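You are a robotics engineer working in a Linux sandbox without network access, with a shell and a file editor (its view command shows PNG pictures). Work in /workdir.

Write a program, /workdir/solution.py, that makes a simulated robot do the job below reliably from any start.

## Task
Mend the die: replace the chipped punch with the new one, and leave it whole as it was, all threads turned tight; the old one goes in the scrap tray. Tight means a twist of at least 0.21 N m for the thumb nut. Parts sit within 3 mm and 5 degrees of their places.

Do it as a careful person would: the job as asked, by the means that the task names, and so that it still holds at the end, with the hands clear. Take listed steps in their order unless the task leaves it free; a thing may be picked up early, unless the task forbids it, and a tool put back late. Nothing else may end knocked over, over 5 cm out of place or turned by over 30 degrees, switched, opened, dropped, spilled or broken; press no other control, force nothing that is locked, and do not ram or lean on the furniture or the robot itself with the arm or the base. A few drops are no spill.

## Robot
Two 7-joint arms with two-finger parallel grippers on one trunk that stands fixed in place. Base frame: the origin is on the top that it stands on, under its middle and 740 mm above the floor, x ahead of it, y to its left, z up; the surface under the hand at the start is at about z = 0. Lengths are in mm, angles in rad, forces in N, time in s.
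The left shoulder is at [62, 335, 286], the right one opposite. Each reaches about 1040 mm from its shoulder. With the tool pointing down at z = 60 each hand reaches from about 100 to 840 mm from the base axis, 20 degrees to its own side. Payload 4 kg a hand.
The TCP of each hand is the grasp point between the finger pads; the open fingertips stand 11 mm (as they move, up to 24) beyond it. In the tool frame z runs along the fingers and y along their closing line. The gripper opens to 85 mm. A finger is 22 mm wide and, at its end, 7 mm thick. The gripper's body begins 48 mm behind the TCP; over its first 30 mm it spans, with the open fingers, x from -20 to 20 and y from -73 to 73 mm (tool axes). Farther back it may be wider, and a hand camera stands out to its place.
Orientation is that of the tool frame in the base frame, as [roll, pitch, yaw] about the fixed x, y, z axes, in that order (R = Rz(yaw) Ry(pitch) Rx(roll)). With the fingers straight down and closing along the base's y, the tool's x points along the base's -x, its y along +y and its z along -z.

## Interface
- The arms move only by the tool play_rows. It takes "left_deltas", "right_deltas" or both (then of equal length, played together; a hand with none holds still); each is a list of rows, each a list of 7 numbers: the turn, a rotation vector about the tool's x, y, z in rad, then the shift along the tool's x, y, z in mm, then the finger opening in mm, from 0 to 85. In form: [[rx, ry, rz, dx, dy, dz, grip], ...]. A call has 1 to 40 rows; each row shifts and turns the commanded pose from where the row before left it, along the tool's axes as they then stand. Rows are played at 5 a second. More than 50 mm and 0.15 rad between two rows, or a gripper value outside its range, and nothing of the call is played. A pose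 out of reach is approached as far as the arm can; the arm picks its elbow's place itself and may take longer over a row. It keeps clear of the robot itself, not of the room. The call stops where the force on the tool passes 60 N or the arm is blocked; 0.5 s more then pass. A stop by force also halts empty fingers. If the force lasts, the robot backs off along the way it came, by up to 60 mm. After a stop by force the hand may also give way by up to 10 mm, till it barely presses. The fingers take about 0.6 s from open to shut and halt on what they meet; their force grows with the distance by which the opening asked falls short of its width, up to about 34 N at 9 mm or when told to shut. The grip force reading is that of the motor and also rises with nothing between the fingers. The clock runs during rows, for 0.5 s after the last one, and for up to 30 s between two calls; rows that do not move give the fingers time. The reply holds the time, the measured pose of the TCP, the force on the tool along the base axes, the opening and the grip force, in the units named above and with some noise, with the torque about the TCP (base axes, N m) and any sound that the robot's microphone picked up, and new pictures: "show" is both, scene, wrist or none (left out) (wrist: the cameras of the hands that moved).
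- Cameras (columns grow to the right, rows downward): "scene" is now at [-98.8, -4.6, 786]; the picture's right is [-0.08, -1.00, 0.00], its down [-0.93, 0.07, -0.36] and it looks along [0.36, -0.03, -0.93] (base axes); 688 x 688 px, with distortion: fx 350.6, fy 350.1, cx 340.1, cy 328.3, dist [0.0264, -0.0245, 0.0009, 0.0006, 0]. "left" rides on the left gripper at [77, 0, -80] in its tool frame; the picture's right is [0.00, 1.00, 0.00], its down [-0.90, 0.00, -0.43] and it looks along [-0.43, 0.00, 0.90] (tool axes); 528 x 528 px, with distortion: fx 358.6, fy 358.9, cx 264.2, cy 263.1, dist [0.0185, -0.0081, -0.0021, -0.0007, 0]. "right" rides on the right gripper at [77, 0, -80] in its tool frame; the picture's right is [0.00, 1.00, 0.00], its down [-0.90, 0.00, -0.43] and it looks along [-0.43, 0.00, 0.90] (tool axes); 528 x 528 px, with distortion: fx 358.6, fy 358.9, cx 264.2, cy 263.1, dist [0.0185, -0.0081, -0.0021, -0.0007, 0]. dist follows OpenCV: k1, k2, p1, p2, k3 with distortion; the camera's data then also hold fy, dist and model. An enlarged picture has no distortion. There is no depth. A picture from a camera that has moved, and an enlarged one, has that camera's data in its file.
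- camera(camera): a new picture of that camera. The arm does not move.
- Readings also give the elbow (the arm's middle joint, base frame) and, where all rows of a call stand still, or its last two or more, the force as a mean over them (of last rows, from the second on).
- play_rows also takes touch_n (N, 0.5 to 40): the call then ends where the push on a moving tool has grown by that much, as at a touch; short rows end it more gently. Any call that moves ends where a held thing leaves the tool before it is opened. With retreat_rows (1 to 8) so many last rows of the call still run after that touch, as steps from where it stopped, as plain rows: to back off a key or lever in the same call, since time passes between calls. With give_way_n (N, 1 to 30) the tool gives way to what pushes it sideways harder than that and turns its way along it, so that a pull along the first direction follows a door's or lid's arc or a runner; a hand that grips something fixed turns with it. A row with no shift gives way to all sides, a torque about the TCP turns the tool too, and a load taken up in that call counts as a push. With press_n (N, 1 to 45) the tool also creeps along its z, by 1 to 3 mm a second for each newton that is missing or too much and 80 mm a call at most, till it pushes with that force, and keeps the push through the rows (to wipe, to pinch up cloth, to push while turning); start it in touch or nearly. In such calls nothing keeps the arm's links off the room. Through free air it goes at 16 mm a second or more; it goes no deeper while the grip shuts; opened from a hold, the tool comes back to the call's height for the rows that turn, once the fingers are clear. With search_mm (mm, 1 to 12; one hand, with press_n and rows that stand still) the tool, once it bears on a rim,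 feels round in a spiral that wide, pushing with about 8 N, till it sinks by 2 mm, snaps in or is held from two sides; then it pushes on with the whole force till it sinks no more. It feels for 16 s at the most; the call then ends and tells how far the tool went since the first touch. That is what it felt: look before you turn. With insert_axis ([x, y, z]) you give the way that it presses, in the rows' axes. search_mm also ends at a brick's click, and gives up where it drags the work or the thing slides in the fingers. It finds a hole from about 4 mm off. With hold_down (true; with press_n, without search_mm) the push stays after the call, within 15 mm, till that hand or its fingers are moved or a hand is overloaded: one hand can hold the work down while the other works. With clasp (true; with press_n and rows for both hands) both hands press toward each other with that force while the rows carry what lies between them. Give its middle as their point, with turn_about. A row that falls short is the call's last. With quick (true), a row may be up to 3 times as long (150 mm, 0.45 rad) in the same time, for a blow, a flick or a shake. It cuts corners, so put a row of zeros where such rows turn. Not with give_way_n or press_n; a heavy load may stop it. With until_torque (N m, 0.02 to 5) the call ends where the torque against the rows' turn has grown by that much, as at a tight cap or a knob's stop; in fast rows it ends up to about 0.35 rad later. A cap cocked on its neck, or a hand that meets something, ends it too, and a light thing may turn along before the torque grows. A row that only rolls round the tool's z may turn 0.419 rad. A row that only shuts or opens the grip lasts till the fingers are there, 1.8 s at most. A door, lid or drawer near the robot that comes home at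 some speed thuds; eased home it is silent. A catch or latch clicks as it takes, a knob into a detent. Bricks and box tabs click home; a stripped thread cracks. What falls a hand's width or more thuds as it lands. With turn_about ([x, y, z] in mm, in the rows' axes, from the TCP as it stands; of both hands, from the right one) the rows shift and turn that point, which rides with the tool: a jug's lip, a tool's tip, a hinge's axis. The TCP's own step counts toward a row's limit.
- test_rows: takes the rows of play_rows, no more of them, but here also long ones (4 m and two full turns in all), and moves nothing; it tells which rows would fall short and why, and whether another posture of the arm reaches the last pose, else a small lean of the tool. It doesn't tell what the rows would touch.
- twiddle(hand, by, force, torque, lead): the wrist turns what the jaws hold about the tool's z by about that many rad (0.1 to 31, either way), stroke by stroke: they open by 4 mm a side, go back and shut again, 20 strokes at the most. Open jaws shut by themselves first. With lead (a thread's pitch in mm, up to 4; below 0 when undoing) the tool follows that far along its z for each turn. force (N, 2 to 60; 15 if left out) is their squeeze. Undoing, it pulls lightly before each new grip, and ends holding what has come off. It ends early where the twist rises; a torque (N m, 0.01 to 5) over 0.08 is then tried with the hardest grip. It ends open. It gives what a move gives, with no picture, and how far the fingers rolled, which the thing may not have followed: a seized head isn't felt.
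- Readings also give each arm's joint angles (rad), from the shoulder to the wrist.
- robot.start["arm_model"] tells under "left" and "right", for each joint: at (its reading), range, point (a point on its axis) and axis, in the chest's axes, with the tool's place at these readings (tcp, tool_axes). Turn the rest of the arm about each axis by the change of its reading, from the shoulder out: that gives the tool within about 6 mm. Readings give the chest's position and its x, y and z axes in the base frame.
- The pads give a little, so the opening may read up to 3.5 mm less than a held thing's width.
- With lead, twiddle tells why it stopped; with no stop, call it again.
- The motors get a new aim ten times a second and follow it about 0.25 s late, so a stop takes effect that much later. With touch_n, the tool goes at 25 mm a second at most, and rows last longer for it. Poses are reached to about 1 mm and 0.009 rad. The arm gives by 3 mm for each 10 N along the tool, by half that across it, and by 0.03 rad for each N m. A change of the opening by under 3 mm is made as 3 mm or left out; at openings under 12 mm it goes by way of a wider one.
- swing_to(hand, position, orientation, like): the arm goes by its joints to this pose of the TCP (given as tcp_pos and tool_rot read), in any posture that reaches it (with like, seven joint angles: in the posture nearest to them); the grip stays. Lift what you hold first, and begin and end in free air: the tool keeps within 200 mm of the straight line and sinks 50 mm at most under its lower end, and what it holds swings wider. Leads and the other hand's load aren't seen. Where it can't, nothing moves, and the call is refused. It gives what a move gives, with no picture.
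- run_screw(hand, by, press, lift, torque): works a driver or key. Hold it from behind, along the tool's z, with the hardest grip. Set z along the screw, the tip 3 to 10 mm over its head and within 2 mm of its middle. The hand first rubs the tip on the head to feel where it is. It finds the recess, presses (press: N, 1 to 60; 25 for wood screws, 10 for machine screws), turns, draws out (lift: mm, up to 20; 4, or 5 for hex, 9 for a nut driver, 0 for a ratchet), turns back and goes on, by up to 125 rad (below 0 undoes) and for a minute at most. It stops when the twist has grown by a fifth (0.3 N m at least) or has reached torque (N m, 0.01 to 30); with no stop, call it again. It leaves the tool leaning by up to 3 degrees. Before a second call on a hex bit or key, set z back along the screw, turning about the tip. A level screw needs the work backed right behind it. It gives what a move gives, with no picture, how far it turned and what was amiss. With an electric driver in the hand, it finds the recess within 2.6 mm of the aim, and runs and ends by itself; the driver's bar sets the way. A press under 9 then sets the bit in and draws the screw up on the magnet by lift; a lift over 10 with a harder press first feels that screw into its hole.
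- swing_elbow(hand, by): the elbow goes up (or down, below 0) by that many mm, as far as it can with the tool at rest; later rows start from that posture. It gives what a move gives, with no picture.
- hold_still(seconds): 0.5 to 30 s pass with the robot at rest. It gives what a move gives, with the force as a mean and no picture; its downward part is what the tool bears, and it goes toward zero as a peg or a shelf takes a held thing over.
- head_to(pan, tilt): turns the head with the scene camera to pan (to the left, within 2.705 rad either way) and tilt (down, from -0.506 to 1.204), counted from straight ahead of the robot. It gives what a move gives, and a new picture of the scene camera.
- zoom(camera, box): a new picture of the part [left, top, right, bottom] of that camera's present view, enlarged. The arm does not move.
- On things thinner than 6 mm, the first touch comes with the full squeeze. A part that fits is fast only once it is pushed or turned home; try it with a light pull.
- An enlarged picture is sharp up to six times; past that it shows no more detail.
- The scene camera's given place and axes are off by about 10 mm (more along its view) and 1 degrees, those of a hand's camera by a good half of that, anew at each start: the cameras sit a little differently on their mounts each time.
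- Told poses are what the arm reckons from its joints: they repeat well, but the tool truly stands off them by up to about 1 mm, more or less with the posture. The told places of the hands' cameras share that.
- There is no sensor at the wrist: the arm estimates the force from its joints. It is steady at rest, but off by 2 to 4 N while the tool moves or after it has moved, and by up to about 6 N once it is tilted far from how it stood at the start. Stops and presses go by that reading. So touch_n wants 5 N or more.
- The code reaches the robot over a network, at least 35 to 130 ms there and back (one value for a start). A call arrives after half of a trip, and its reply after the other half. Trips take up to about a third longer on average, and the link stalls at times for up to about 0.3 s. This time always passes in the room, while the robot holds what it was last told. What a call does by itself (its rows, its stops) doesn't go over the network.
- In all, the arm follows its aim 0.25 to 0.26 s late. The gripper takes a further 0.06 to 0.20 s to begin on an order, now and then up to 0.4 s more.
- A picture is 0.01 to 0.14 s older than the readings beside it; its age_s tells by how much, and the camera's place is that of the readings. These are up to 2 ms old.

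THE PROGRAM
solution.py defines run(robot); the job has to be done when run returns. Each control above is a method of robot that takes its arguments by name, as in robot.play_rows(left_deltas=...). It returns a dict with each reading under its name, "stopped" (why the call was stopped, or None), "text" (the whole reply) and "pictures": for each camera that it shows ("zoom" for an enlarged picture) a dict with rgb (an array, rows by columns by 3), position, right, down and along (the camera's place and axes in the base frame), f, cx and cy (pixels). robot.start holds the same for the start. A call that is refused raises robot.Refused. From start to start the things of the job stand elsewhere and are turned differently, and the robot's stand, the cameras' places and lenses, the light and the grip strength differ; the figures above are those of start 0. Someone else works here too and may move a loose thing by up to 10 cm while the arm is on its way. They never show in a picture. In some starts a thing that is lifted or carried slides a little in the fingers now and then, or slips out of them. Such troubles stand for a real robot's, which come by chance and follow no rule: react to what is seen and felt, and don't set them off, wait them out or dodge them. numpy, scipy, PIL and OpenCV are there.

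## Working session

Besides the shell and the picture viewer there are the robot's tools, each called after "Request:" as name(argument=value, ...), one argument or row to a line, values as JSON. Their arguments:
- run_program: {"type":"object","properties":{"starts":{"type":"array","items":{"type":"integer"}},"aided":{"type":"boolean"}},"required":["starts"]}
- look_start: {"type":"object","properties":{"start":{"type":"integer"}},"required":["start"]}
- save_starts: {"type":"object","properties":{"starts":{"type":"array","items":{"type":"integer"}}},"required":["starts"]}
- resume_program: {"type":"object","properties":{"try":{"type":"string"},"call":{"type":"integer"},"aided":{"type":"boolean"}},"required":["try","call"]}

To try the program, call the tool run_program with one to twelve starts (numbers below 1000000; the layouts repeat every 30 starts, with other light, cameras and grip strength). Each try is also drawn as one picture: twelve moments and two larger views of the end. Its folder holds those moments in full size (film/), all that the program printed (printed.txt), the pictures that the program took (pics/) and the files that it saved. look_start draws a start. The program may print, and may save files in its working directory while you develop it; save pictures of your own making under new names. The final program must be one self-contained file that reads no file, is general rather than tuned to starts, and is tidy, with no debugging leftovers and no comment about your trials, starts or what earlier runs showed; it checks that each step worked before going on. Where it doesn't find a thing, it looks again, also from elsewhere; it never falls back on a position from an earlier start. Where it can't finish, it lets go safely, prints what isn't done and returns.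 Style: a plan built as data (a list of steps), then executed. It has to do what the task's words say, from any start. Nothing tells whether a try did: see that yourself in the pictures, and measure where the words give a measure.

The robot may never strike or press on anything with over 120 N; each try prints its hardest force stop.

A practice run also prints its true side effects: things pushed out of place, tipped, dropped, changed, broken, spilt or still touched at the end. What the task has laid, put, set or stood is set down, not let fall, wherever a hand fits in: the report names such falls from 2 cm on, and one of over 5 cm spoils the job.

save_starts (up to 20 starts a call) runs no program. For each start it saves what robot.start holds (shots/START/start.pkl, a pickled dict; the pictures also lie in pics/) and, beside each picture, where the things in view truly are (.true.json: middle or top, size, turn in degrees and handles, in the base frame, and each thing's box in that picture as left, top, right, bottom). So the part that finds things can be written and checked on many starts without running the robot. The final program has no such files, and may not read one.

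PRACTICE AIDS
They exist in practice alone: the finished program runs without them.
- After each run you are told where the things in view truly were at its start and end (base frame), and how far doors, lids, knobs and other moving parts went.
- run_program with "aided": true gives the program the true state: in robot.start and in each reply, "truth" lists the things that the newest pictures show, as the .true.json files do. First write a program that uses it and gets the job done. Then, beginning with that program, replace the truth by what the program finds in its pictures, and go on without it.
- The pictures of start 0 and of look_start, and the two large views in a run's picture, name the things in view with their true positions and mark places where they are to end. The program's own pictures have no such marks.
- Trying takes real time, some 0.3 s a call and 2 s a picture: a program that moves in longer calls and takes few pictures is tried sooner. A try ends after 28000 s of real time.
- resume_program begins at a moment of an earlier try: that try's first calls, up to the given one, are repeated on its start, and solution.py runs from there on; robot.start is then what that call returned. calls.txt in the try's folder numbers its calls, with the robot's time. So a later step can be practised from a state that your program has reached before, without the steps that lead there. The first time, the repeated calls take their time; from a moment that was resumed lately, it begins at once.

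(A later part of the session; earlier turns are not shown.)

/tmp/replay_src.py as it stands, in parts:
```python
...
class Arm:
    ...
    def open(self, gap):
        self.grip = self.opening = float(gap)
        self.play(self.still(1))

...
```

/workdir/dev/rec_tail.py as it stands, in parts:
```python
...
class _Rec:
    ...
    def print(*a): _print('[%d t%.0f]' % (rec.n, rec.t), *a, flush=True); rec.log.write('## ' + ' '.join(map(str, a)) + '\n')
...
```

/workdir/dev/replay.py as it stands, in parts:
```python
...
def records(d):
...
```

```bash
cd /workdir; cat src/f_job.py
```

```text
# ------------------------------------------------------------------------------------ handling

LEANS = np.radians([0, 15, -15, 30, -30, 45, -45, 60, -60])
PROBES = [(0, 0), (0, 0), (1, 0), (-1, 0), (0, 1), (0, -1), (2, 0), (-2, 0), (1.2, 1.2), (-1.2, -1.2), (1.2, -1.2), (-1.2, 1.2)]
TIGHT = .25         # N m: the least twist that a nut has to be felt to hold
LEAD = PITCH / (2 * np.pi)


class Job(Shop):
    """What the hands do."""

    def __init__(self, robot):
        super().__init__(robot)
        self.tries = Counter()      # how often each hand and lean has been tried in the present step

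    def find(self, thing):
        """A search leads far and high, so it is made with empty hands."""
        if not thing.known:
            self.recover(put_down=True)
        super().find(thing)

    # Choosing a hold

    def rate_holds(self, arm, part, tools, places):
        """The cost of each pose of the tool with the part in its place: there, over it, and for seeing it."""
        hand, obstacles = hand_on(part), self.obstacles(arm, part)
        screens = [thing for thing in obstacles if thing is not self.bench.die]
        tops = placed(places, (part.body.top + 3) * UP[None])[:, 0]
        costs = np.where(arm.blind(raised(tools, 40), tops, screens), np.inf, arm.rate(tools, hand, obstacles))
        able = np.isfinite(costs)
        if able.any():
            above, behind = (np.where(arm.blind(over, tops[able], screens), np.inf, arm.rate(over, hand, obstacles))
                             for over in hovers(tools[able], places[0, 2, 3]))
            costs[able] += np.minimum(above, behind + 40)
        return costs

    def placings(self, arm, part, hold, targets):
        """The targets at which the arm can let go of the part held thus, best first; the least cost; the drop."""
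        for drop, first in itertools.product((1, 6, 11), range(0, len(targets), 240)):
            some = targets[first:first + 240]
            costs = self.rate_holds(arm, part, raised(some @ inv(hold), drop), some) + np.arange(len(some)) / 8
            if np.isfinite(costs).any():
                return ranked(some, costs), costs.min() + first / 8 + 20 * drop, drop
        return targets[:0], np.inf, 0

    def holds(self, part, targets):
        """The ways (arm, lean, grasps) to take the part so that it can be brought to a target, best first."""
        options, best = [], np.inf
        for lean, arm in itertools.product(LEANS, self.arms):
            cost = 300 * abs(lean) + 40 * (arm is not self.arms[0]) + 50 * self.tries[arm.name, lean]
            if cost < best:
                grasps = part.grasps(lean)
                costs = self.rate_holds(arm, part, grasps, np.broadcast_to(part.pose, grasps.shape))
                for alike in [costs < np.inf] if part.round else np.diag(costs < np.inf):
                    if alike.any():
                        costs[alike] += self.placings(arm, part, inv(grasps[alike][0]) @ part.pose, targets)[1]
                if np.isfinite(costs).any():
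                    options.append((cost + costs.min(), arm, lean, ranked(grasps, costs)))
                    best = min(best, options[-1][0])
        return [option[1:] for option in sorted(options, key=lambda option: option[0])]

    def stopover(self, part, targets):
        """A place on the bench to which one hold brings the part and from which another takes it on."""
        start, spots = part.pose, self.bench.spots(part, spacing=10)
        postures = sorted(part.postures, key=lambda posture: abs(posture[2, 2] - start[2, 2]))
        for spot, posture in itertools.product(spots[7 * self.tries.total()::5][:120], postures):
            part.pose = spot @ posture
            onward = self.holds(part, targets)
            part.pose = start
            if onward and self.holds(part, part.turnings(spot @ posture)):
                return part.turnings(spot @ posture)
        raise NoWay(f'no hold brings the {part.name} there')

    # Taking up

    def hover(self, arm, part, grasps):
        """Bring the open hand over the part, and measure it from there."""
        self.engage(arm)
        arm.open(part.opening)
        self.get_over(arm, grasps, part.pose[2, 3])
        if part.carrier is self.bench.die:
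            self.locate(arm, part.carrier)
        self.locate(arm, part)

    def straddle(self, arm, part, lean=0.):
        """From over the part, lower the open fingers to either side of it."""
        lift = (part.body.top - part.body.bottom if part.upright else part.breadth) + 14
        arm.approach(raised(part.grasp_like(arm.pose, lean), lift))
        self.locate(arm, part)
        grasp = part.grasp_like(arm.pose, lean)
        arm.align(raised(grasp, lift))
        if arm.feel(grasp[2, 3] - arm.pose[2, 3], 8, pace=3):
            if arm.pose[2, 3] > grasp[2, 3] + 3:
                raise Mishap(f'the fingers met something at the {part.name}')
            arm.move(raised(arm.pose, 2))

    def draw(self, arm, part, force):
        """Lift the gripped part clear, and tell whether it came; one that holds fast is left where it is."""
        start, carrier = arm.pose, part.carrier
        part.hand_over(arm)
        arm.load = part
        if arm.feel(6, force, pace=1) or arm.feel(part.entry if carrier else 10, force + 6, pace=3):
            if arm.grips(part):
                arm.move(start)
                part.hand_over(carrier)
                arm.load = None
                return False
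        self.check_grip(arm)
        return True

    def take(self, part, targets):
        """Take the part up with a hold that suits one of the targets."""
        for arm, lean, grasps in self.holds(part, targets):
            self.tries[arm.name, lean] += 1
            try:
                self.hover(arm, part, grasps)
            except NoWay:
                continue
            self.straddle(arm, part, lean)
            arm.shut(part)
            if not self.draw(arm, part, 20):
                raise Mishap(f'the {part.name} is stuck')
            return
        raise NoWay(f'neither hand gets at the {part.name}')

    # Putting down

    @staticmethod
    def check_grip(arm):
        if not arm.grips(arm.load):
            raise Mishap(f'the {arm.load.name} has slipped out of the fingers')

    def check_hold(self, arm):
        """Measure how the part lies in the fingers, where it may have slid.  It mirrors them, so has no colour."""
        self.check_grip(arm)
        part, before = arm.load, arm.load.local
        view = self.view(arm.camera, part.centre, part.extent + 10)
        spans, leeway = [6, 0, 8, 0, .2, 0], [2, 1.5, 1.5, .01, .04, .01]
        if fit(view, [part], self.bench.besides(part), spans, leeway, arm.pose[:3, :3], 'other') < .7 * MATCH:
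            part.local = before

    def look_below(self, arm, carrier, target):
        """Check the place where the held part is to go; a plate is held aside for that."""
        part, over = arm.load, arm.pose
        if part.body.width:
            point = (carrier.pose @ target if carrier else target)[:3, 3]
            offsets = [(0, side, over[2, 3] - point[2]) for side in (-70, 70)]
            goals, costs = zip(*(self.lookouts(arm, point, offset, heading(over), self.bench.things) for offset in offsets))
            self.travel(arm, ranked(np.concatenate(goals), np.concatenate(costs)))
        if carrier:
            self.locate(arm, carrier)
        else:
            self.bench.refresh(self.view(arm.camera))
            if self.bench.room(part, target[None])[0] < 6:
                raise Mishap(f'there is no room for the {part.name} after all')
        if part.body.width:
            self.travel(arm, over[None])

    def lower(self, arm, carrier, target, drop):
        """Lower the held part until it rests at the target, which is given in the carrier's frame."""
        part, fitting = arm.load, carrier is self.bench.die
        entry = part.entry if fitting else 12 + drop

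        def goal():
            return (carrier.pose @ target if carrier else target) @ inv(part.local)

        self.check_hold(arm)
        arm.approach(raised(goal(), entry))
        for probe in PROBES if fitting else PROBES[:2]:
            self.check_hold(arm)
            arm.align(raised(goal() @ pose((*probe, 0)), entry))
            touched = arm.feel(goal()[2, 3] - 8 - arm.pose[2, 3], 6)
            self.check_grip(arm)
            if touched and arm.pose[2, 3] < goal()[2, 3] + drop + 2:
                return
            arm.move(raised(arm.pose, goal()[2, 3] + entry - arm.pose[2, 3]), pace=6)
        raise Mishap(f'the {part.name} does not go down')

    def put(self, arm, carrier, targets):
        """Put the held part down at one of the targets, and see that it is there."""
        part = arm.load
        self.check_hold(arm)
        targets, _, drop = self.placings(arm, part, part.local, targets)
        if not len(targets):
            raise NoWay(f'the {part.name} cannot be put there as it is held')
        target = targets[self.get_over(arm, raised(targets @ inv(part.local), drop), targets[0, 2, 3])]
        target = inv(carrier.pose) @ target if carrier else target
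        self.look_below(arm, carrier, target)
        self.lower(arm, carrier, target, drop)
        arm.open(part.opening)
        arm.load, part.carrier, part.local, part.doubt = None, carrier, target, 1
        arm.move(raised(arm.pose, 45), pace=10)
        try:
            self.locate(arm, part)
        except Mishap:
            if carrier is not self.bench.tray:
                raise
            self.locate(arm, carrier)       # it has rolled over between the tray's walls, red on red
            self.bench.enter(part, carrier.pose @ PUNCH_LYING, doubt=1)

    def bring(self, part, carrier):
        """See to it that the part is on the die, in the tray or, with no carrier, on the bench."""
        bench = self.bench
        for thing in (bench.die, carrier or bench.die, part):
            self.find(thing)
        if part.carrier is carrier:
            return
        if part.carrier not in self.arms:
            if part.doubt > 2:
                self.inspect(part)
            if not self.holds(part, self.targets(part, carrier)):
                spots = self.stopover(part, self.targets(part, carrier))
                self.take(part, spots)
                self.put(part.carrier, None, spots)
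            self.take(part, self.targets(part, carrier))
        self.put(part.carrier, carrier, self.targets(part, carrier))

    def targets(self, part, carrier):
        """The poses in which the part may be put on this carrier."""
        if carrier is None:
            return self.bench.spots(part)
        if carrier is self.bench.die:
            return part.turnings(carrier.pose @ part.seat)
        return np.concatenate([part.turnings(carrier.pose @ pose((x, 0, TRAY_FLOOR))) for x in (0, -20, 20)])

    # Turning nuts

    def reach_nut(self, nut):
        """Set the fingers of the hand that has most room to turn on either side of the nut."""
        options = []
        for arm in self.arms:
            grasps = nut.grasps(0.)
            costs = arm.rate(grasps, hand_rising(nut), self.obstacles(arm, nut))
            free = np.isfinite(costs)
            room = sum(np.cumprod([np.roll(free, way * step) for step in range(12)], axis=0).sum(0) for way in (1, -1))
            if free.any():
                merit = room.max() - 3 * (arm is not self.arms[0]) - 6 * self.tries[arm.name, 0]
                options.append((merit, arm, ranked(grasps, costs - 20 * room)))
        for _, arm, grasps in sorted(options, key=lambda option: -option[0]):
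            self.tries[arm.name, 0] += 1
            try:
                self.hover(arm, nut, grasps)
            except NoWay:
                continue
            self.straddle(arm, nut)
            return arm
        raise NoWay(f'neither hand gets at the {nut.name}')

    def strokes(self, nut, way):
        """Set the open hand at the nut for stroke after stroke.  Yields the arm, the nut's height and the stroke."""
        arm = self.reach_nut(nut)
        back, forth = (arm.free_roll(each, hand_rising(nut), self.around(arm, nut)) for each in (-way, way))
        back, stroke = min(back, 6), min(back + forth, 6)
        if stroke < 2.4 * TRIAL:
            raise Mishap(f'there is no room to turn the {nut.name}')
        start = heading(arm.pose) + way * back
        for _ in range(int(2 * THREAD / LEAD / stroke)):
            if arm.roll(-way * back):
                raise Mishap(f'the {arm.name} hand met something')
            self.locate(arm, nut)
            arm.align(nut.grasp_like(arm.pose))
            yield arm, nut.local[2, 3] - NUT_HOME, stroke
            back = wrapped(way * (start - heading(arm.pose)) - 3) + 3

    def unscrew(self, nut):
        """Turn the nut up its stud until a light pull takes it off."""
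        for arm, height, stroke in self.strokes(nut, -1):
            rise = min(stroke * LEAD, max(THREAD - height, 0))
            arm.shut(nut)
            arm.roll(-stroke, rise)
            nut.pose = raised(nut.pose, rise)
            if height + rise > THREAD - 2.5 and self.draw(arm, nut, 8):
                return
            arm.open(nut.opening)
        raise Mishap(f'the {nut.name} does not come off')

    def screw_down(self, nut):
        """Turn the nut down its stud until it sits on the plate and holds a twist, twice running."""
        tight = False
        for arm, height, stroke in self.strokes(nut, 1):
            nearly_home = height - stroke * LEAD < 3
            angle = min(stroke - 2 * TRIAL * nearly_home, 2 * TRIAL if tight else np.inf)
            sink = min(angle * LEAD, max(height, 0))
            arm.shut(nut)
            arm.roll(angle, -sink, pace=.1 if nearly_home else .2, until_torque=2.5 * TIGHT)
            nut.pose = raised(nut.pose, -sink)
            held = arm.resistance() if nearly_home else 0
            arm.open(nut.opening)
            was_tight, tight = tight, nearly_home and held - arm.resistance() > TIGHT
            if was_tight and tight and height < 3.5:
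                arm.move(raised(arm.pose, 45), pace=10)
                self.locate(arm, nut)
                return
        raise Mishap(f'the {nut.name} does not come tight')

    # Steps

    def take_off(self, part):
        self.find(self.bench.die)
        self.find(part)
        if part in self.bench.nuts and part.carrier is self.bench.die:
            self.unscrew(part)
        self.bring(part, None)

    def scrap(self, part):
        self.bring(part, self.bench.tray)

    def put_on(self, part):
        self.bring(part, self.bench.die)
        if part in self.bench.nuts:
            self.screw_down(part)

    def set_aside(self, arm):
        """Put what the hand holds on the bench, upright if that can be done."""
        part = arm.load
        for posture in part.postures:
            try:
                return self.put(arm, None, self.bench.spots(part) @ posture)
            except NoWay:
                continue
        raise NoWay(f'there is no place for the {part.name}')

    def recover(self, put_down):
        """After a mishap, free the hands and raise them; what is still held may be put on the bench."""
        for arm in self.arms:
            if arm.load and not arm.grips(arm.load):
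                arm.load.lose()
                arm.load = None
            if not arm.load and arm.grip != arm.opening:
                arm.open(arm.opening)
            if arm.pose[2, 3] < SAFE + 25:
                arm.feel(SAFE + 30 - arm.pose[2, 3], 20, pace=5)
            if arm.load and put_down:
                self.set_aside(arm)

    def start_afresh(self, things):
        """Empty the hands, look at the bench anew and doubt what is known of these things."""
        self.recover(put_down=True)
        for thing in things:
            if thing.carrier is None:
                thing.lose()
        if self.head:
            self.survey()

    def perform(self, action, things):
        """Do one step, trying again after each mishap.  Tells whether it is done."""
        self.tries.clear()
        last = None
        for attempt in range(12):
            try:
                if attempt % 4 == 3:
                    self.start_afresh(things)
                elif attempt:
                    self.recover(put_down=isinstance(last, NoWay))
                action(self, *things)
                return True
            except Mishap as mishap:
                print(f'  {mishap}')
                last = mishap
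        return False

    def give_up(self):
        """Put down what is held and take the hands away, as far as that can be done."""
        for put_down in (True, True, False):
            try:
                self.recover(put_down)
                self.rest_both()
                return
            except Mishap as mishap:
                print(f'  {mishap}')


# ---------------------------------------------------------------------------------------- plan

PLAN = [
    ('look round', Job.look_round),
    ('take stock of the bench', Job.take_stock),
    ('find the scrap tray', Job.find, 'scrap tray'),
    ('find the new punch', Job.find, 'new punch'),
    ('unscrew the first nut', Job.take_off, 'first nut'),
    ('unscrew the second nut', Job.take_off, 'second nut'),
    ('lift off the shank plate', Job.take_off, 'shank plate'),
    ('lift off the backing plate', Job.take_off, 'backing plate'),
    ('put the chipped punch in the scrap tray', Job.scrap, 'chipped punch'),
    ('put in the new punch', Job.put_on, 'new punch'),
    ('put back the backing plate', Job.put_on, 'backing plate'),
    ('put back the shank plate', Job.put_on, 'shank plate'),
    ('screw the first nut on tight', Job.put_on, 'first nut'),
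    ('screw the second nut on tight', Job.put_on, 'second nut'),
    ('take the hands away', Job.rest_both),
]


def run(robot):
    job = Job(robot)
    for number, (text, action, *names) in enumerate(PLAN):
        print(text)
        if not job.perform(action, [job.bench[name] for name in names]):
            job.give_up()
            print('Not done: ' + '; '.join(step[0] for step in PLAN[number:]) + '.')
            return
    print('The die is mended.')
```

```bash
cd /workdir; cat runs/017_start40/printed.txt | cut -c1-200; grep -n "blocked" runs/017_start40/log.txt | cut -c1-250 | head; awk '/## unscrew the second/,/## lift off the shank/' runs/017_start40/log.txt | grep -v "test_rows\|zoom" | cut -c1-260 | head -70
```

```text
[0 t0] look round
[9 t23] take stock of the bench
[32 t70] find the scrap tray
[32 t70] find the new punch
[48 t84] unscrew the first nut
[132 t253] unscrew the second nut
[206 t394]   the left arm was stopped: stopped in row 3 (left hand): the arm was blocked; the commanded pose is now the measured one
[209 t398]   the left arm was stopped: stopped in row 3 (left hand): the arm was blocked; the commanded pose is now the measured one
[212 t403]   the left arm was stopped: stopped in row 3 (left hand): the arm was blocked; the commanded pose is now the measured one
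[216 t415]   the left arm was stopped: stopped (left hand): the held thing left the tool; the commanded pose is now the measured one
[289 t531] lift off the shank plate
[331 t587] lift off the backing plate
[366 t630] put the chipped punch in the scrap tray
[397 t675] put in the new punch
[427 t716] put back the backing plate
[466 t771] put back the shank plate
[496 t807] screw the first nut on tight
[496 t807]   no hold brings the first nut there
[497 t838]   no hold brings the first nut there
[497 t838]   no hold brings the first nut there
[507 t878]   no hold brings the first nut there
[507 t878]   no hold brings the first nut there
[507 t878]   no hold brings the first nut there
[507 t878]   no hold brings the first nut there
[517 t917]   no hold brings the first nut there
[517 t917]   no hold brings the first nut there
[517 t917]   no hold brings the first nut there
[517 t917]   no hold brings the first nut there
[527 t956]   no hold brings the first nut there
[529 t988] Not done: screw the first nut on tight; screw the second nut on tight; take the hands away.
212:206 t394.5 R1178 play_rows [play<follow<move<travel] l [263.2, -268.9, 131.8] rot [-3.13, -0.08, 1.59] F [0.4, -0.1, -1.6] tz -0.14 gap 29.9 gf 41.0 stopped in row 3 (left hand): the arm was blocked; the commanded pose is now the measured one 
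213:##   the left arm was stopped: stopped in row 3 (left hand): the arm was blocked; the commanded pose is now the measured one
216:209 t398.1 R1201 play_rows [play<follow<move<travel] l [261.9, -262.8, 132.0] rot [-3.13, -0.12, 1.59] F [-1.1, 1.8, -2.3] tz -0.09 gap 29.9 gf 40.9 stopped in row 3 (left hand): the arm was blocked; the commanded pose is now the measured one 
217:##   the left arm was stopped: stopped in row 3 (left hand): the arm was blocked; the commanded pose is now the measured one
218:210 t400.9 R1221 play_rows [play<feel<recover] l [262.4, -257.1, 132.0] rot [-3.13, -0.17, 1.59] F [-2.0, 1.9, -4.2] tz -0.16 gap 29.9 gf 40.5 stopped in row 9 (left hand): the arm was blocked; the commanded pose is now the measured one 
220:212 t402.8 R1235 play_rows [play<follow<move<travel] l [262.9, -251.6, 132.4] rot [-3.12, -0.21, 1.59] F [-2.1, 1.3, -1.2] tz -0.22 gap 29.9 gf 40.9 stopped in row 3 (left hand): the arm was blocked; the commanded pose is now the measured one 
221:##   the left arm was stopped: stopped in row 3 (left hand): the arm was blocked; the commanded pose is now the measured one
222:213 t405.7 R1254 play_rows [play<feel<recover<start_afresh] l [263.2, -245.7, 132.5] rot [-3.12, -0.26, 1.59] F [-1.5, 1.6, -3.6] tz -0.29 gap 29.9 gf 40.6 stopped in row 9 (left hand): the arm was blocked; the commanded pose is now the measured 
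## unscrew the second nut
133 t253.7 R686 play_rows [play<open<hover<reach_nut] l [301.5, -160.3, 70.8] rot [3.14, 0.0, -0.19] F [-1.4, 0.9, 0.3] tz -0.08 gap 43.1 gf 0.1  
134 t255.3 R687 play_rows [play<follow<move<travel] l [301.7, -159.8, 170.5] rot [3.14, 0.0, -0.19] F [-0.6, -0.6, 0.2] tz -0.11 gap 43.1 gf 0.1  
135 t258.9 R689 swing_to [swing<travel<get_over<hover] l [264.6, -280.3, 169.9] rot [-3.14, 0.0, -1.31] F [-1.2, -0.1, -0.8] tz 0.03 gap 43.1 gf 0.0  
139 t260.6 R691 play_rows [play<approach<straddle<reach_nut] l [265.4, -279.0, 152.5] rot [-3.14, 0.0, -1.31] F [-0.7, 0.0, 0.4] tz 0.01 gap 43.1 gf 0.0  
141 t261.6 R692 play_rows [play<follow<move<align] l [265.4, -279.0, 153.0] rot [-3.14, 0.0, -1.31] F [-0.4, 0.0, 0.4] tz 0.01 gap 43.1 gf 0.0  
142 t264.2 R694 play_rows [play<feel<straddle<reach_nut] l [265.3, -279.2, 123.7] rot [-3.14, 0.0, -1.31] F [-1.0, 0.3, 0.9] tz -0.03 gap 43.1 gf 0.0  
145 t268.3 R696 play_rows [play<roll<strokes<unscrew] l [265.0, -279.2, 123.3] rot [-3.14, -0.0, 1.87] F [-0.7, -0.3, 0.0] tz -0.03 gap 43.1 gf 0.0  
147 t269.4 R697 play_rows [play<follow<move<align] l [266.1, -280.2, 124.6] rot [3.14, 0.0, 1.88] F [-1.1, 0.0, -0.3] tz -0.17 gap 43.1 gf 0.0  
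148 t270.4 R698 play_rows [play<follow<move<align] l [265.2, -280.2, 124.8] rot [3.14, 0.0, 1.88] F [-0.7, 0.3, 0.3] tz -0.14 gap 43.1 gf 0.0  
149 t271.3 R699 play_rows [play<follow<move<align] l [265.3, -281.3, 123.9] rot [-3.14, -0.0, 1.87] F [-0.6, 0.1, 0.0] tz -0.12 gap 43.1 gf 0.1  
150 t272.2 R699 play_rows [play<follow<move<align] l [265.0, -280.3, 123.8] rot [3.14, 0.0, 1.88] F [-0.3, -0.4, 0.3] tz -0.18 gap 43.1 gf 0.1  
151 t273.2 R703 play_rows [play<shut<unscrew<take_off] l [266.1, -280.2, 123.8] rot [3.14, 0.0, 1.88] F [2.1, -0.5, 0.9] tz -0.16 gap 29.7 gf 40.8  
152 t274.2 R708 play_rows [play<shut<unscrew<take_off] l [266.1, -280.2, 123.8] rot [3.14, 0.0, 1.88] F [2.1, -1.1, 0.7] tz -0.17 gap 29.7 gf 40.8  
153 t281.1 R755 play_rows [play<roll<unscrew<take_off] l [266.0, -279.8, 125.1] rot [3.14, 0.0, 1.6] F [2.2, 0.0, -0.2] tz -0.21 gap 29.7 gf 41.2  
154 t282.1 R759 play_rows [play<open<unscrew<take_off] l [264.8, -279.6, 125.2] rot [3.14, 0.0, 1.59] F [0.1, -0.1, -0.1] tz -0.13 gap 43.6 gf 0.0  
155 t288.8 R763 play_rows [play<roll<strokes<unscrew] l [265.1, -279.8, 124.0] rot [-3.14, 0.0, 1.88] F [-0.8, 0.4, 1.2] tz -0.11 gap 43.6 gf 0.1  
157 t289.9 R764 play_rows [play<follow<move<align] l [264.5, -280.0, 126.3] rot [3.14, 0.0, 1.88] F [-1.0, -0.2, 0.8] tz -0.19 gap 43.6 gf 0.1  
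158 t290.8 R765 play_rows [play<follow<move<align] l [265.8, -279.8, 125.5] rot [3.14, 0.0, 1.88] F [-1.4, 0.0, 1.1] tz -0.18 gap 43.6 gf 0.1  
159 t291.8 R766 play_rows [play<follow<move<align] l [265.1, -280.2, 125.7] rot [-3.14, -0.0, 1.87] F [-0.9, -0.1, 0.1] tz -0.16 gap 43.6 gf 0.0  
160 t292.8 R766 play_rows [play<follow<move<align] l [265.0, -280.2, 125.7] rot [3.14, 0.0, 1.88] F [-0.7, 0.9, 0.4] tz -0.07 gap 43.6 gf 0.1  
161 t294.2 R773 play_rows [play<shut<unscrew<take_off] l [265.9, -279.8, 126.0] rot [3.14, 0.0, 1.88] F [1.4, 0.9, 0.7] tz -0.03 gap 29.7 gf 40.5  
162 t295.1 R779 play_rows [play<shut<unscrew<take_off] l [265.9, -279.8, 126.0] rot [3.14, 0.0, 1.88] F [1.6, 0.9, 0.6] tz -0.05 gap 29.7 gf 40.5  
163 t302.1 R828 play_rows [play<roll<unscrew<take_off] l [265.8, -280.0, 127.7] rot [-3.14, -0.0, 1.6] F [2.9, 0.7, 1.0] tz -0.1 gap 29.7 gf 40.9  
164 t303.1 R832 play_rows [play<open<unscrew<take_off] l [265.3, -280.4, 127.1] rot [3.14, -0.0, 1.6] F [-1.6, 0.2, 0.1] tz -0.16 gap 42.9 gf 0.1  
165 t310.0 R837 play_rows [play<roll<strokes<unscrew] l [265.4, -280.1, 126.9] rot [3.14, 0.0, 1.88] F [-1.2, 0.4, 0.3] tz 0.03 gap 42.9 gf 0.1  
167 t311.1 R838 play_rows [play<follow<move<align] l [264.5, -280.5, 126.5] rot [-3.14, -0.0, 1.88] F [-0.9, 1.0, -0.2] tz -0.01 gap 42.9 gf 0.1  
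168 t312.0 R839 play_rows [play<follow<move<align] l [265.3, -279.2, 127.5] rot [3.14, 0.0, 1.87] F [-1.6, -0.2, 0.3] tz 0.01 gap 42.9 gf 0.2  
169 t313.0 R839 play_rows [play<follow<move<align] l [264.7, -280.2, 126.3] rot [-3.14, -0.0, 1.88] F [-0.4, 0.7, 0.2] tz 0.02 gap 42.9 gf 0.0  
170 t314.1 R843 play_rows [play<shut<unscrew<take_off] l [266.0, -279.9, 126.6] rot [-3.14, -0.0, 1.88] F [1.5, 1.2, 0.5] tz 0.02 gap 29.7 gf 41.3  
171 t315.1 R848 play_rows [play<shut<unscrew<take_off] l [265.9, -279.9, 126.6] rot [-3.14, -0.0, 1.88] F [1.6, 1.2, 0.4] tz 0.04 gap 29.7 gf 41.0  
172 t322.0 R896 play_rows [play<roll<unscrew<take_off] l [265.9, -279.3, 128.1] rot [3.14, 0.0, 1.6] F [1.4, 2.5, -0.2] tz -0.32 gap 29.3 gf 41.2  
173 t323.0 R899 play_rows [play<open<unscrew<take_off] l [264.7, -280.7, 127.6] rot [-3.13, 0.0, 1.59] F [-0.5, 1.1, 0.4] tz -0.05 gap 43.1 gf 0.1  
174 t329.8 R904 play_rows [play<roll<strokes<unscrew] l [264.9, -280.7, 127.8] rot [-3.14, 0.0, 1.88] F [0.2, 0.8, 0.2] tz -0.12 gap 43.1 gf 0.2  
176 t330.9 R905 play_rows [play<follow<move<align] l [265.1, -280.0, 127.5] rot [3.14, 0.0, 1.88] F [0.1, 0.5, 0.9] tz -0.13 gap 43.1 gf 0.0  
177 t332.0 R909 play_rows [play<shut<unscrew<take_off] l [266.0, -279.7, 127.3] rot [3.14, 0.0, 1.88] F [1.7, 1.9, 1.7] tz -0.11 gap 29.9 gf 40.9  
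178 t333.0 R914 play_rows [play<shut<unscrew<take_off] l [266.0, -279.7, 127.3] rot [3.14, 0.0, 1.88] F [2.0, 1.8, 1.6] tz -0.12 gap 29.9 gf 40.6  
179 t339.9 R958 play_rows [play<roll<unscrew<take_off] l [266.1, -279.9, 128.9] rot [3.14, 0.0, 1.61] F [2.0, -0.3, -0.5] tz -0.15 gap 29.9 gf 40.4  
180 t342.3 R972 play_rows [play<feel<draw<unscrew] l [266.1, -279.9, 128.9] rot [3.14, -0.0, 1.6] F [0.4, 0.3, -0.4] tz -0.07 gap 29.9 gf 40.6 stopped in row 7 (left hand): the force on the tool changed by as much as was asked; the commanded pose now lies on t
181 t343.3 R977 play_rows [play<follow<move<draw] l [266.1, -279.9, 128.9] rot [3.14, 0.0, 1.6] F [1.7, -0.4, -0.5] tz -0.09 gap 29.9 gf 40.6  
182 t344.2 R980 play_rows [play<open<unscrew<take_off] l [264.8, -279.7, 128.9] rot [3.14, 0.0, 1.6] F [0.2, 0.4, -1.1] tz -0.15 gap 42.9 gf 0.0  
183 t351.2 R985 play_rows [play<roll<strokes<unscrew] l [265.3, -279.8, 129.0] rot [3.14, 0.0, 1.88] F [-0.6, -0.2, -0.2] tz -0.23 gap 42.9 gf 0.0  
185 t352.3 R987 play_rows [play<follow<move<align] l [265.1, -279.7, 128.7] rot [-3.14, 0.0, 1.88] F [-1.6, -1.1, -1.4] tz -0.19 gap 42.9 gf 0.1  
186 t353.2 R987 play_rows [play<follow<move<align] l [264.3, -280.3, 129.6] rot [3.14, 0.0, 1.88] F [-1.0, 0.6, -0.5] tz -0.09 gap 42.9 gf 0.0  
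187 t354.2 R988 play_rows [play<follow<move<align] l [264.8, -280.1, 128.2] rot [-3.14, -0.0, 1.88] F [-0.2, -0.5, -0.4] tz -0.08 gap 42.9 gf 0.2  
188 t355.3 R991 play_rows [play<shut<unscrew<take_off] l [266.0, -280.0, 128.5] rot [3.14, -0.0, 1.88] F [0.6, 1.6, 0.7] tz -0.08 gap 28.8 gf 40.6  
189 t356.3 R996 play_rows [play<shut<unscrew<take_off] l [266.0, -280.0, 128.5] rot [3.14, -0.0, 1.88] F [0.7, 1.4, 0.6] tz -0.08 gap 28.8 gf 40.9  
190 t363.2 R1043 play_rows [play<roll<unscrew<take_off] l [265.9, -279.9, 129.8] rot [-3.14, -0.0, 1.6] F [1.0, 3.6, 0.1] tz -0.05 gap 28.8 gf 41.0  
191 t365.2 R1054 play_rows [play<feel<draw<unscrew] l [265.9, -280.0, 129.8] rot [-3.14, -0.0, 1.6] F [2.2, 0.9, -7.4] tz -0.04 gap 28.8 gf 40.9  
192 t367.0 R1066 play_rows [play<feel<draw<unscrew] l [265.7, -279.0, 130.1] rot [-3.14, -0.02, 1.6] F [0.5, 3.1, -0.9] tz -0.06 gap 28.8 gf 40.6 stopped in row 5 (left hand): the force on the tool changed by as much as was asked; the commanded pose now lies o
193 t367.9 R1071 play_rows [play<follow<move<draw] l [265.7, -278.7, 130.1] rot [-3.14, 0.0, 1.6] F [0.9, 6.7, 0.3] tz -0.04 gap 28.8 gf 41.2  
194 t369.3 R1076 play_rows [play<open<unscrew<take_off] l [265.6, -278.7, 130.2] rot [-3.14, 0.0, 1.6] F [-0.4, 0.2, -0.9] tz 0.02 gap 43.1 gf 0.0  
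195 t376.2 R1080 play_rows [play<roll<strokes<unscrew] l [265.4, -281.8, 129.4] rot [-3.14, 0.01, 1.87] F [-1.6, 0.7, 0.3] tz -0.07 gap 43.1 gf 0.0  
197 t377.3 R1082 play_rows [play<follow<move<align] l [265.5, -280.0, 130.2] rot [-3.14, 0.01, 1.87] F [-0.6, -0.2, -0.1] tz -0.11 gap 43.1 gf 0.1  
198 t378.3 R1082 play_rows [play<follow<move<align] l [264.4, -280.1, 129.0] rot [3.14, -0.0, 1.87] F [-1.1, -0.2, -0.3] tz 0.0 gap 43.1 gf 0.0  
199 t379.5 R1083 play_rows [play<follow<move<align] l [265.4, -280.1, 130.0] rot [3.14, -0.0, 1.87] F [-0.7, 0.9, -1.2] tz -0.11 gap 43.1 gf 0.1  
200 t381.1 R1090 play_rows [play<shut<unscrew<take_off] l [266.1, -279.7, 130.0] rot [3.14, 0.0, 1.87] F [0.7, -0.2, 0.9] tz -0.09 gap 29.9 gf 40.9  
201 t382.1 R1095 play_rows [play<shut<unscrew<take_off] l [266.1, -279.7, 130.0] rot [3.14, 0.0, 1.87] F [0.9, -0.4, 0.9] tz -0.08 gap 29.9 gf 40.9  
202 t389.0 R1141 play_rows [play<roll<unscrew<take_off] l [265.9, -279.6, 131.3] rot [-3.14, -0.0, 1.59] F [-1.2, 0.5, 2.4] tz -0.14 gap 29.9 gf 40.2  
203 t391.0 R1152 play_rows [play<feel<draw<unscrew] l [265.9, -279.6, 131.3] rot [-3.14, -0.0, 1.59] F [1.4, -3.3, -6.4] tz -0.13 gap 29.9 gf 40.4  
204 t392.6 R1163 play_rows [play<feel<draw<unscrew] l [265.7, -277.3, 131.4] rot [3.14, -0.01, 1.59] F [3.9, -5.8, -18.7] tz 0.03 gap 29.9 gf 40.5  
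206 t394.5 R1178 play_rows [play<follow<move<travel] l [263.2, -268.9, 131.8] rot [-3.13, -0.08, 1.59] F [0.4, -0.1, -1.6] tz -0.14 gap 29.9 gf 41.0 stopped in row 3 (left hand): the arm was blocked; the commanded pose is now the measured one 
##   the left arm was stopped: stopped in row 3 (left hand): the arm was blocked; the commanded pose is now the measured one
207 t396.2 R1189 play_rows [play<feel<recover] l [264.0, -266.0, 132.0] rot [-3.13, -0.09, 1.59] F [-2.5, 5.5, -1.6] tz -0.15 gap 29.9 gf 40.7 stopped in row 6 (left hand): the force on the tool changed by as much as was asked; the commanded pose now lies on t
209 t398.1 R1201 play_rows [play<follow<move<travel] l [261.9, -262.8, 132.0] rot [-3.13, -0.12, 1.59] F [-1.1, 1.8, -2.3] tz -0.09 gap 29.9 gf 40.9 stopped in row 3 (left hand): the arm was blocked; the commanded pose is now the measured one 
##   the left arm was stopped: stopped in row 3 (left hand): the arm was blocked; the commanded pose is now the measured one
210 t400.9 R1221 play_rows [play<feel<recover] l [262.4, -257.1, 132.0] rot [-3.13, -0.17, 1.59] F [-2.0, 1.9, -4.2] tz -0.16 gap 29.9 gf 40.5 stopped in row 9 (left hand): the arm was blocked; the commanded pose is now the measured one 
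212 t402.8 R1235 play_rows [play<follow<move<travel] l [262.9, -251.6, 132.4] rot [-3.12, -0.21, 1.59] F [-2.1, 1.3, -1.2] tz -0.22 gap 29.9 gf 40.9 stopped in row 3 (left hand): the arm was blocked; the commanded pose is now the measured one 
##   the left arm was stopped: stopped in row 3 (left hand): the arm was blocked; the commanded pose is now the measured one
213 t405.7 R1254 play_rows [play<feel<recover<start_afresh] l [263.2, -245.7, 132.5] rot [-3.12, -0.26, 1.59] F [-1.5, 1.6, -3.6] tz -0.29 gap 29.9 gf 40.6 stopped in row 9 (left hand): the arm was blocked; the commanded pose is now the measured one 
```

```bash
cd /workdir; cat > /tmp/t40.py <<'E'
exec(open('/workdir/dev/replay.py').read())
R=records('/workdir/runs/017_start40')
for n in list(range(179,182))+list(range(189,220)):
    nm,k,r=R[n]
    if nm=='play_rows':
        rows=np.array(k['left_deltas']); 
        print(n,'cmd',rows[:,3:6].sum(0),'z',r['left_tcp_pos'],'F',r['left_contact_force'],'T',r['left_ft_torque'],'q',r['left_joint angles'],'el',r['left_elbow'])
    if isinstance(r,dict) and r.get('truth') and nm=='zoom':
        print(n,[(t['name'][:12],t['centre'],t['yaw'],t['tilt']) for t in r['truth'] if 'nut' in t['name'] or 'die' in t['name']])
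print(R[204][2]['text']); print(R[216][2]['text'])
E
python3 /tmp/t40.py | cut -c1-330
```

```text
179 cmd [ 0.   0.  -1.2] z [266.1, -279.9, 128.9] F [2.0, -0.3, -0.5] T [0.02, -0.14, -0.15] q [1.471, 0.993, 0.602, 0.93, -0.506, 1.34, -2.592] el [101.9, -22.1, 513.1]
180 cmd [ 0.  0. -6.] z [266.1, -279.9, 128.9] F [0.4, 0.3, -0.4] T [-0.01, -0.17, -0.07] q [1.47, 0.991, 0.599, 0.93, -0.504, 1.342, -2.59] el [101.9, -22.1, 513.1]
181 cmd [0. 0. 0.] z [266.1, -279.9, 128.9] F [1.7, -0.4, -0.5] T [0.01, -0.15, -0.09] q [1.471, 0.991, 0.599, 0.93, -0.503, 1.34, -2.588] el [101.9, -22.1, 513.1]
189 cmd [0. 0. 0.] z [266.0, -280.0, 128.5] F [0.7, 1.4, 0.6] T [-0.02, -0.01, -0.08] q [1.018, 1.042, -0.654, 0.887, 0.569, 1.363, 2.885] el [256.0, 26.0, 501.0]
190 cmd [ 0.   0.  -1.2] z [265.9, -279.9, 129.8] F [1.0, 3.6, 0.1] T [-0.03, 0.01, -0.05] q [1.464, 0.991, 0.586, 0.923, -0.494, 1.346, -2.588] el [103.9, -20.9, 513.1]
191 cmd [ 0.  0. -6.] z [265.9, -280.0, 129.8] F [2.2, 0.9, -7.4] T [-0.09, 0.02, -0.04] q [1.463, 0.991, 0.585, 0.922, -0.494, 1.347, -2.59] el [104.9, -20.9, 513.0]
192 cmd [  0.1   0.  -14. ] z [265.7, -279.0, 130.1] F [0.5, 3.1, -0.9] T [-0.09, 0.02, -0.06] q [1.461, 0.998, 0.585, 0.906, -0.487, 1.365, -2.599] el [105.0, -22.9, 511.0]
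193 cmd [-0.9  0.2  0.3] z [265.7, -278.7, 130.1] F [0.9, 6.7, 0.3] T [0.12, -0.01, -0.04] q [1.464, 0.986, 0.583, 0.935, -0.49, 1.337, -2.59] el [104.0, -20.0, 515.0]
194 cmd [0. 0. 0.] z [265.6, -278.7, 130.2] F [-0.4, 0.2, -0.9] T [-0.06, -0.07, 0.02] q [1.464, 0.986, 0.583, 0.934, -0.49, 1.337, -2.59] el [104.0, -20.0, 515.0]
195 cmd [0. 0. 0.] z [265.4, -281.8, 129.4] F [-1.6, 0.7, 0.3] T [-0.16, -0.12, -0.07] q [0.998, 1.049, -0.71, 0.895, 0.614, 1.361, 2.871] el [262.9, 29.2, 499.1]
196 [('die base', [231.0, -239.0, 57.0], -49.0, 0), ('die spring', [197.0, -200.0, 40.0], -49.0, 0), ('die spring', [265.0, -278.0, 40.0], -49.0, 0), ('thumb nut', [302.0, -161.0, 8.0], 121.0, 0), ('thumb nut', [265.0, -278.0, 111.0], -134.0, 0)]
197 cmd [2.  0.3 0.1] z [265.5, -280.0, 130.2] F [-0.6, -0.2, -0.1] T [-0.04, 0.01, -0.11] q [0.993, 1.044, -0.71, 0.908, 0.613, 1.354, 2.866] el [262.9, 31.1, 501.1]
198 cmd [ 0.3 -0.3  0.9] z [264.4, -280.1, 129.0] F [-1.1, -0.2, -0.3] T [0.05, -0.25, 0.0] q [1.0, 1.051, -0.707, 0.894, 0.613, 1.368, 2.868] el [262.1, 28.0, 498.9]
199 cmd [ 0.   0.7 -0.3] z [265.4, -280.1, 130.0] F [-0.7, 0.9, -1.2] T [-0.08, -0.16, -0.11] q [1.0, 1.051, -0.709, 0.89, 0.614, 1.372, 2.876] el [262.1, 28.0, 498.9]
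200 cmd [0. 0. 0.] z [266.1, -279.7, 130.0] F [0.7, -0.2, 0.9] T [-0.22, -0.27, -0.09] q [0.998, 1.049, -0.707, 0.894, 0.614, 1.368, 2.875] el [261.9, 29.0, 499.2]
201 cmd [0. 0. 0.] z [266.1, -279.7, 130.0] F [0.9, -0.4, 0.9] T [-0.2, -0.24, -0.08] q [0.998, 1.049, -0.707, 0.894, 0.614, 1.368, 2.875] el [261.9, 29.0, 499.2]
202 cmd [ 0.   0.  -1.2] z [265.9, -279.6, 131.3] F [-1.2, 0.5, 2.4] T [-0.13, -0.25, -0.14] q [1.429, 0.976, 0.49, 0.92, -0.414, 1.33, -2.621] el [115.0, -15.9, 519.0]
203 cmd [ 0.  0. -6.] z [265.9, -279.6, 131.3] F [1.4, -3.3, -6.4] T [-0.25, -0.25, -0.13] q [1.429, 0.976, 0.49, 0.92, -0.414, 1.328, -2.621] el [115.0, -15.9, 519.0]
204 cmd [  0.   0. -14.] z [265.7, -277.3, 131.4] F [3.9, -5.8, -18.7] T [-0.39, -0.13, 0.03] q [1.429, 0.979, 0.492, 0.911, -0.41, 1.344, -2.625] el [116.0, -17.2, 518.0]
205 [('die base', [230.0, -237.0, 57.0], -48.0, 0), ('die spring', [196.0, -198.0, 40.0], -48.0, 0), ('die spring', [265.0, -276.0, 40.0], -48.0, 0), ('thumb nut', [302.0, -161.0, 8.0], 121.0, 0), ('thumb nut', [265.0, -276.0, 113.0], -150.0, 0)]
206 cmd [  0.5   0.  -38.6] z [263.2, -268.9, 131.8] F [0.4, -0.1, -1.6] T [-0.1, -0.07, -0.14] q [1.421, 1.007, 0.49, 0.848, -0.389, 1.433, -2.648] el [118.9, -22.0, 508.1]
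207 cmd [  3.2  -0.4 -43.1] z [264.0, -266.0, 132.0] F [-2.5, 5.5, -1.6] T [-0.07, -0.28, -0.15] q [1.415, 1.016, 0.489, 0.829, -0.384, 1.457, -2.653] el [121.1, -24.0, 505.0]
208 [('die base', [227.0, -226.0, 57.0], -46.0, 0), ('die spring', [190.0, -189.0, 40.0], -46.0, 0), ('die spring', [263.0, -263.0, 40.0], -46.0, 0), ('thumb nut', [302.0, -161.0, 8.0], 121.0, 0), ('thumb nut', [263.0, -263.0, 113.0], -149.0, 0)]
209 cmd [  3.5  -0.4 -37.8] z [261.9, -262.8, 132.0] F [-1.1, 1.8, -2.3] T [-0.13, -0.29, -0.09] q [1.414, 1.026, 0.485, 0.806, -0.375, 1.491, -2.662] el [122.9, -25.9, 501.1]
210 cmd [  5.   -0.6 -42.7] z [262.4, -257.1, 132.0] F [-2.0, 1.9, -4.2] T [-0.08, -0.24, -0.16] q [1.401, 1.058, 0.482, 0.742, -0.361, 1.566, -2.677] el [128.0, -32.0, 490.2]
211 [('die base', [224.0, -217.0, 57.0], -44.0, 0), ('die spring', [186.0, -181.0, 40.0], -44.0, 0), ('die spring', [261.0, -253.0, 40.0], -44.0, 0), ('thumb nut', [302.0, -161.0, 8.0], 121.0, 0), ('thumb nut', [261.0, -253.0, 113.0], -148.0, 0)]
212 cmd [  6.3  -0.6 -37.5] z [262.9, -251.6, 132.4] F [-2.1, 1.3, -1.2] T [-0.05, -0.53, -0.22] q [1.393, 1.086, 0.48, 0.684, -0.351, 1.632, -2.688] el [132.1, -36.2, 479.9]
213 cmd [  8.8  -0.8 -41.7] z [263.2, -245.7, 132.5] F [-1.5, 1.6, -3.6] T [-0.09, -0.16, -0.29] q [1.379, 1.121, 0.476, 0.611, -0.339, 1.714, -2.704] el [138.9, -42.1, 466.0]
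214 [('die base', [222.0, -207.0, 57.0], -39.0, 0), ('die spring', [182.0, -174.0, 40.0], -39.0, 0), ('die spring', [262.0, -240.0, 40.0], -39.0, 0), ('thumb nut', [302.0, -161.0, 8.0], 121.0, 0), ('thumb nut', [262.0, -240.0, 113.0], -147.0, 0)]
217 cmd [0. 0. 0.] z [339.2, -218.0, 168.1] F [-0.5, -0.5, 0.4] T [-0.02, -0.11, 0.0] q [1.121, 0.756, 0.035, 1.194, -0.016, 1.082, 0.052] el [190.9, 72.0, 591.9]
218 cmd [ 0.8 -0.1 -6.9] z [339.2, -218.1, 175.8] F [-1.4, -0.1, -0.2] T [-0.06, -0.19, -0.06] q [1.121, 0.747, 0.035, 1.182, -0.014, 1.1, 0.052] el [189.9, 75.0, 593.9]
t: 392.6
left_tcp_pos: [265.7, -277.3, 131.4]
left_tool_rot: [3.142, -0.014, 1.59]
left_contact_force: [3.9, -5.8, -18.7]
left_ft_torque: [-0.39, -0.13, 0.03]
left_finger_gap: 29.9
left_grip_force: 40.5
left_joint angles: [1.429, 0.979, 0.492, 0.911, -0.41, 1.344, -2.625]
left_elbow: [116.0, -17.2, 518.0]
right_tcp_pos: [59.0, -665.7, 385.1]
right_tool_rot: [-3.138, 0.001, -1.57]
right_contact_force: [-0.6, -0.3, 1.2]
right_ft_torque: [-0.1, -0.16, -0.09]
right_finger_gap: 85.1
right_grip_force: 0.0
right_joint angles: [-1.482, 0.049, 0.106, 1.559, -0.009, 1.536, 0.019]
right_elbow: [55.9, -352.1, 706.1]
left joints allow a turn about the tool's z of: [6.283, -0.524]
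chest position: [-0.0, 0.0, 285.7]
chest axes: [[1.0, 0.0, -0.0002], [0.0, 1.0, 0.0002], [0.0002, -0.0002, 1.0]]
head pan, tilt: [-0.002, 1.201]
t: 415.2
left_tcp_pos: [339.6, -218.3, 170.9]
left_tool_rot: [-3.126, -0.112, -1.143]
left_contact_force: [0.7, -0.6, 0.0]
left_ft_torque: [0.02, 0.08, 0.02]
left_finger_gap: 0.0
left_grip_force: 33.1
left_joint angles: [1.121, 0.752, 0.035, 1.19, -0.016, 1.086, 0.052]
left_elbow: [190.1, 73.0, 593.0]
right_tcp_pos: [58.9, -665.6, 385.2]
right_tool_rot: [-3.138, 0.001, -1.57]
right_contact_force: [-0.8, 0.2, 1.1]
right_ft_torque: [-0.15, -0.17, -0.17]
right_finger_gap: 85.1
right_grip_force: 0.1
right_joint angles: [-1.482, 0.049, 0.106, 1.559, -0.009, 1.536, 0.019]
right_elbow: [57.1, -352.0, 706.0]
chest position: [-0.0, 0.0, 285.7]
chest axes: [[1.0, 0.0, 0.0], [0.0, 1.0, 0.0], [0.0, 0.0, 1.0]]
head pan, tilt: [-0.002, 1.201]
stops so far: 5
stopped (left hand): the held thing left the tool; the commanded pose is now the measured one
```

View /workdir/runs/017_start40/film.png

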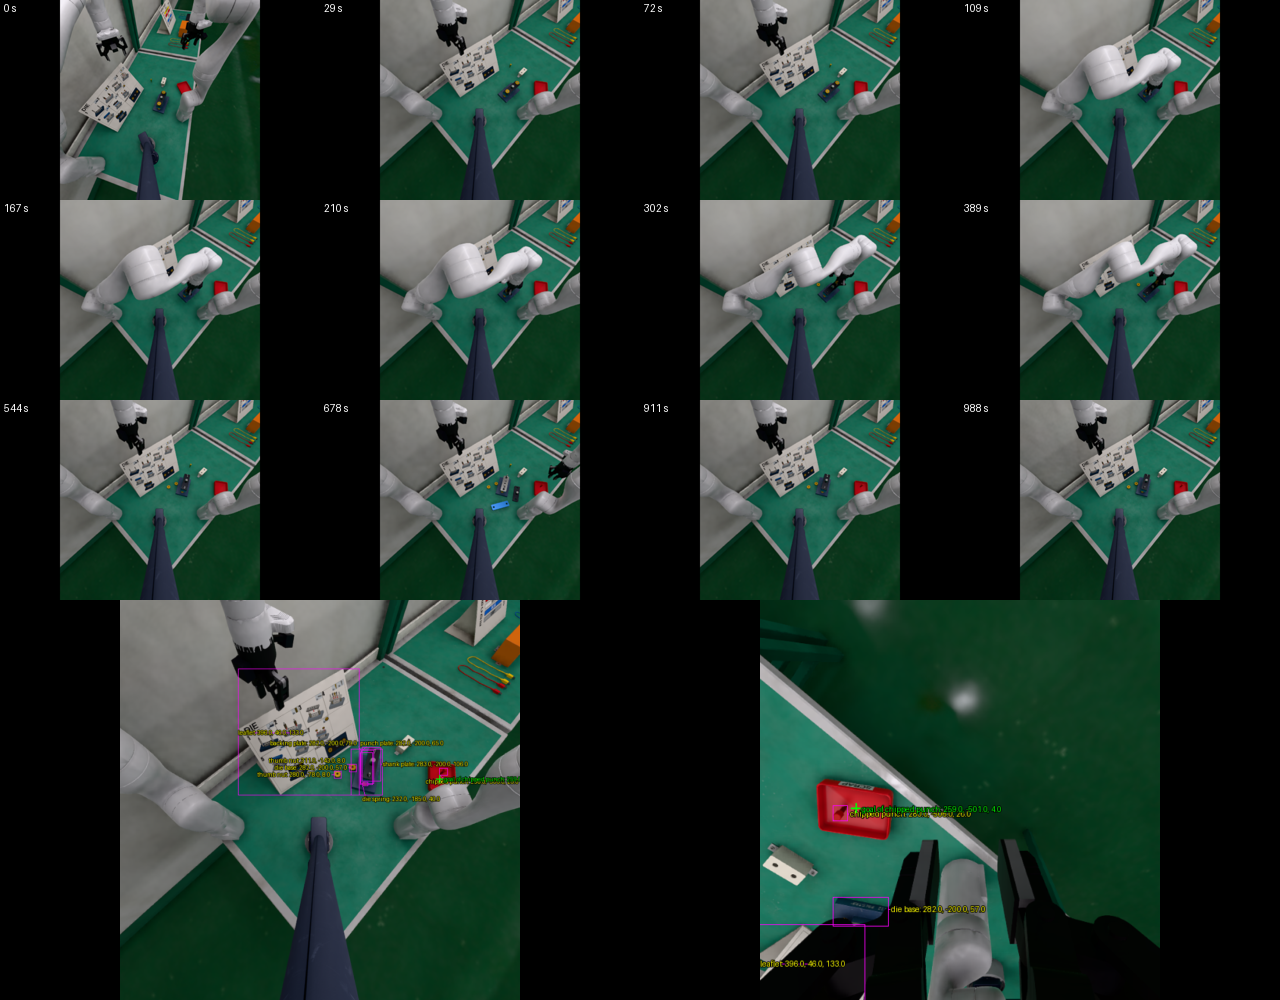

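```bash
cd /workdir; for s in 74 41 45 50; do echo == $s; cat runs/017_start$s/printed.txt | cut -c1-160; done
```

```text
== 74
[0 t0] look round
[10 t24] take stock of the bench
[34 t70] find the scrap tray
[34 t70] find the new punch
[55 t102] unscrew the first nut
[170 t306] unscrew the second nut
[357 t578] lift off the shank plate
[392 t626] lift off the backing plate
[441 t706]   the backing plate does not go down
[467 t746] put the chipped punch in the scrap tray
[495 t789] put in the new punch
[495 t789]   no hold brings the new punch there
[496 t823]   no hold brings the new punch there
[496 t823]   no hold brings the new punch there
[514 t884]   no hold brings the new punch there
[514 t884]   no hold brings the new punch there
[514 t884]   no hold brings the new punch there
[514 t884]   no hold brings the new punch there
[534 t951]   no hold brings the new punch there
[534 t951]   no hold brings the new punch there
[534 t951]   no hold brings the new punch there
[534 t951]   no hold brings the new punch there
[554 t1018]   no hold brings the new punch there
[561 t1064] Not done: put in the new punch; put back the backing plate; put back the shank plate; screw the first nut on tight; screw the second nut on tight; t
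== 41
[0 t0] look round
[10 t24] take stock of the bench
[34 t69] find the scrap tray
[34 t69] find the new punch
[53 t88] unscrew the first nut
[150 t266] unscrew the second nut
[247 t449] lift off the shank plate
[278 t486] lift off the backing plate
[315 t534] put the chipped punch in the scrap tray
[375 t630] put in the new punch
[382 t638]   the new punch is not where it was
[398 t657]   the new punch is not where it was
[414 t676]   the new punch is not where it was
[518 t831]   the new punch does not go down
[585 t927]   the new punch does not go down
[598 t943] put back the backing plate
[645 t1015] put back the shank plate
[678 t1055] screw the first nut on tight
[885 t1438]   the first nut does not come tight
[934 t1494] screw the second nut on tight
[1113 t1798] take the hands away
[1118 t1808] The die is mended.
== 45
[0 t0] look round
[9 t24] take stock of the bench
[30 t67] find the scrap tray
[30 t67] find the new punch
[47 t88] unscrew the first nut
[131 t263] unscrew the second nut
[215 t434] lift off the shank plate
[247 t478] lift off the backing plate
[281 t527] put the chipped punch in the scrap tray
[331 t606] put in the new punch
[362 t653] put back the backing plate
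[396 t700] put back the shank plate
[434 t751] screw the first nut on tight
[657 t1097]   the first nut does not come tight
[727 t1204] screw the second nut on tight
[939 t1554]   the second nut does not come tight
[1150 t1938]   the second nut does not come tight
[1374 t2257]   the second nut does not come tight
[1596 t2683]   the second nut does not come tight
[1682 t2805] take the hands away
[1685 t2812] The die is mended.
== 50
[0 t0] look round
[9 t24] take stock of the bench
[29 t66] find the scrap tray
[29 t66] find the new punch
[46 t84] unscrew the first nut
[133 t265] unscrew the second nut
[221 t439] lift off the shank plate
[258 t497] lift off the backing plate
[292 t550] put the chipped punch in the scrap tray
[350 t642] put in the new punch
[382 t690] put back the backing plate
[415 t737] put back the shank plate
[510 t886]   the shank plate does not go down
[585 t990]   the shank plate does not go down
[658 t1093]   the shank plate does not go down
[723 t1176] screw the first nut on tight
[858 t1402] screw the second nut on tight
[1040 t1696] take the hands away
[1044 t1705] The die is mended.
```

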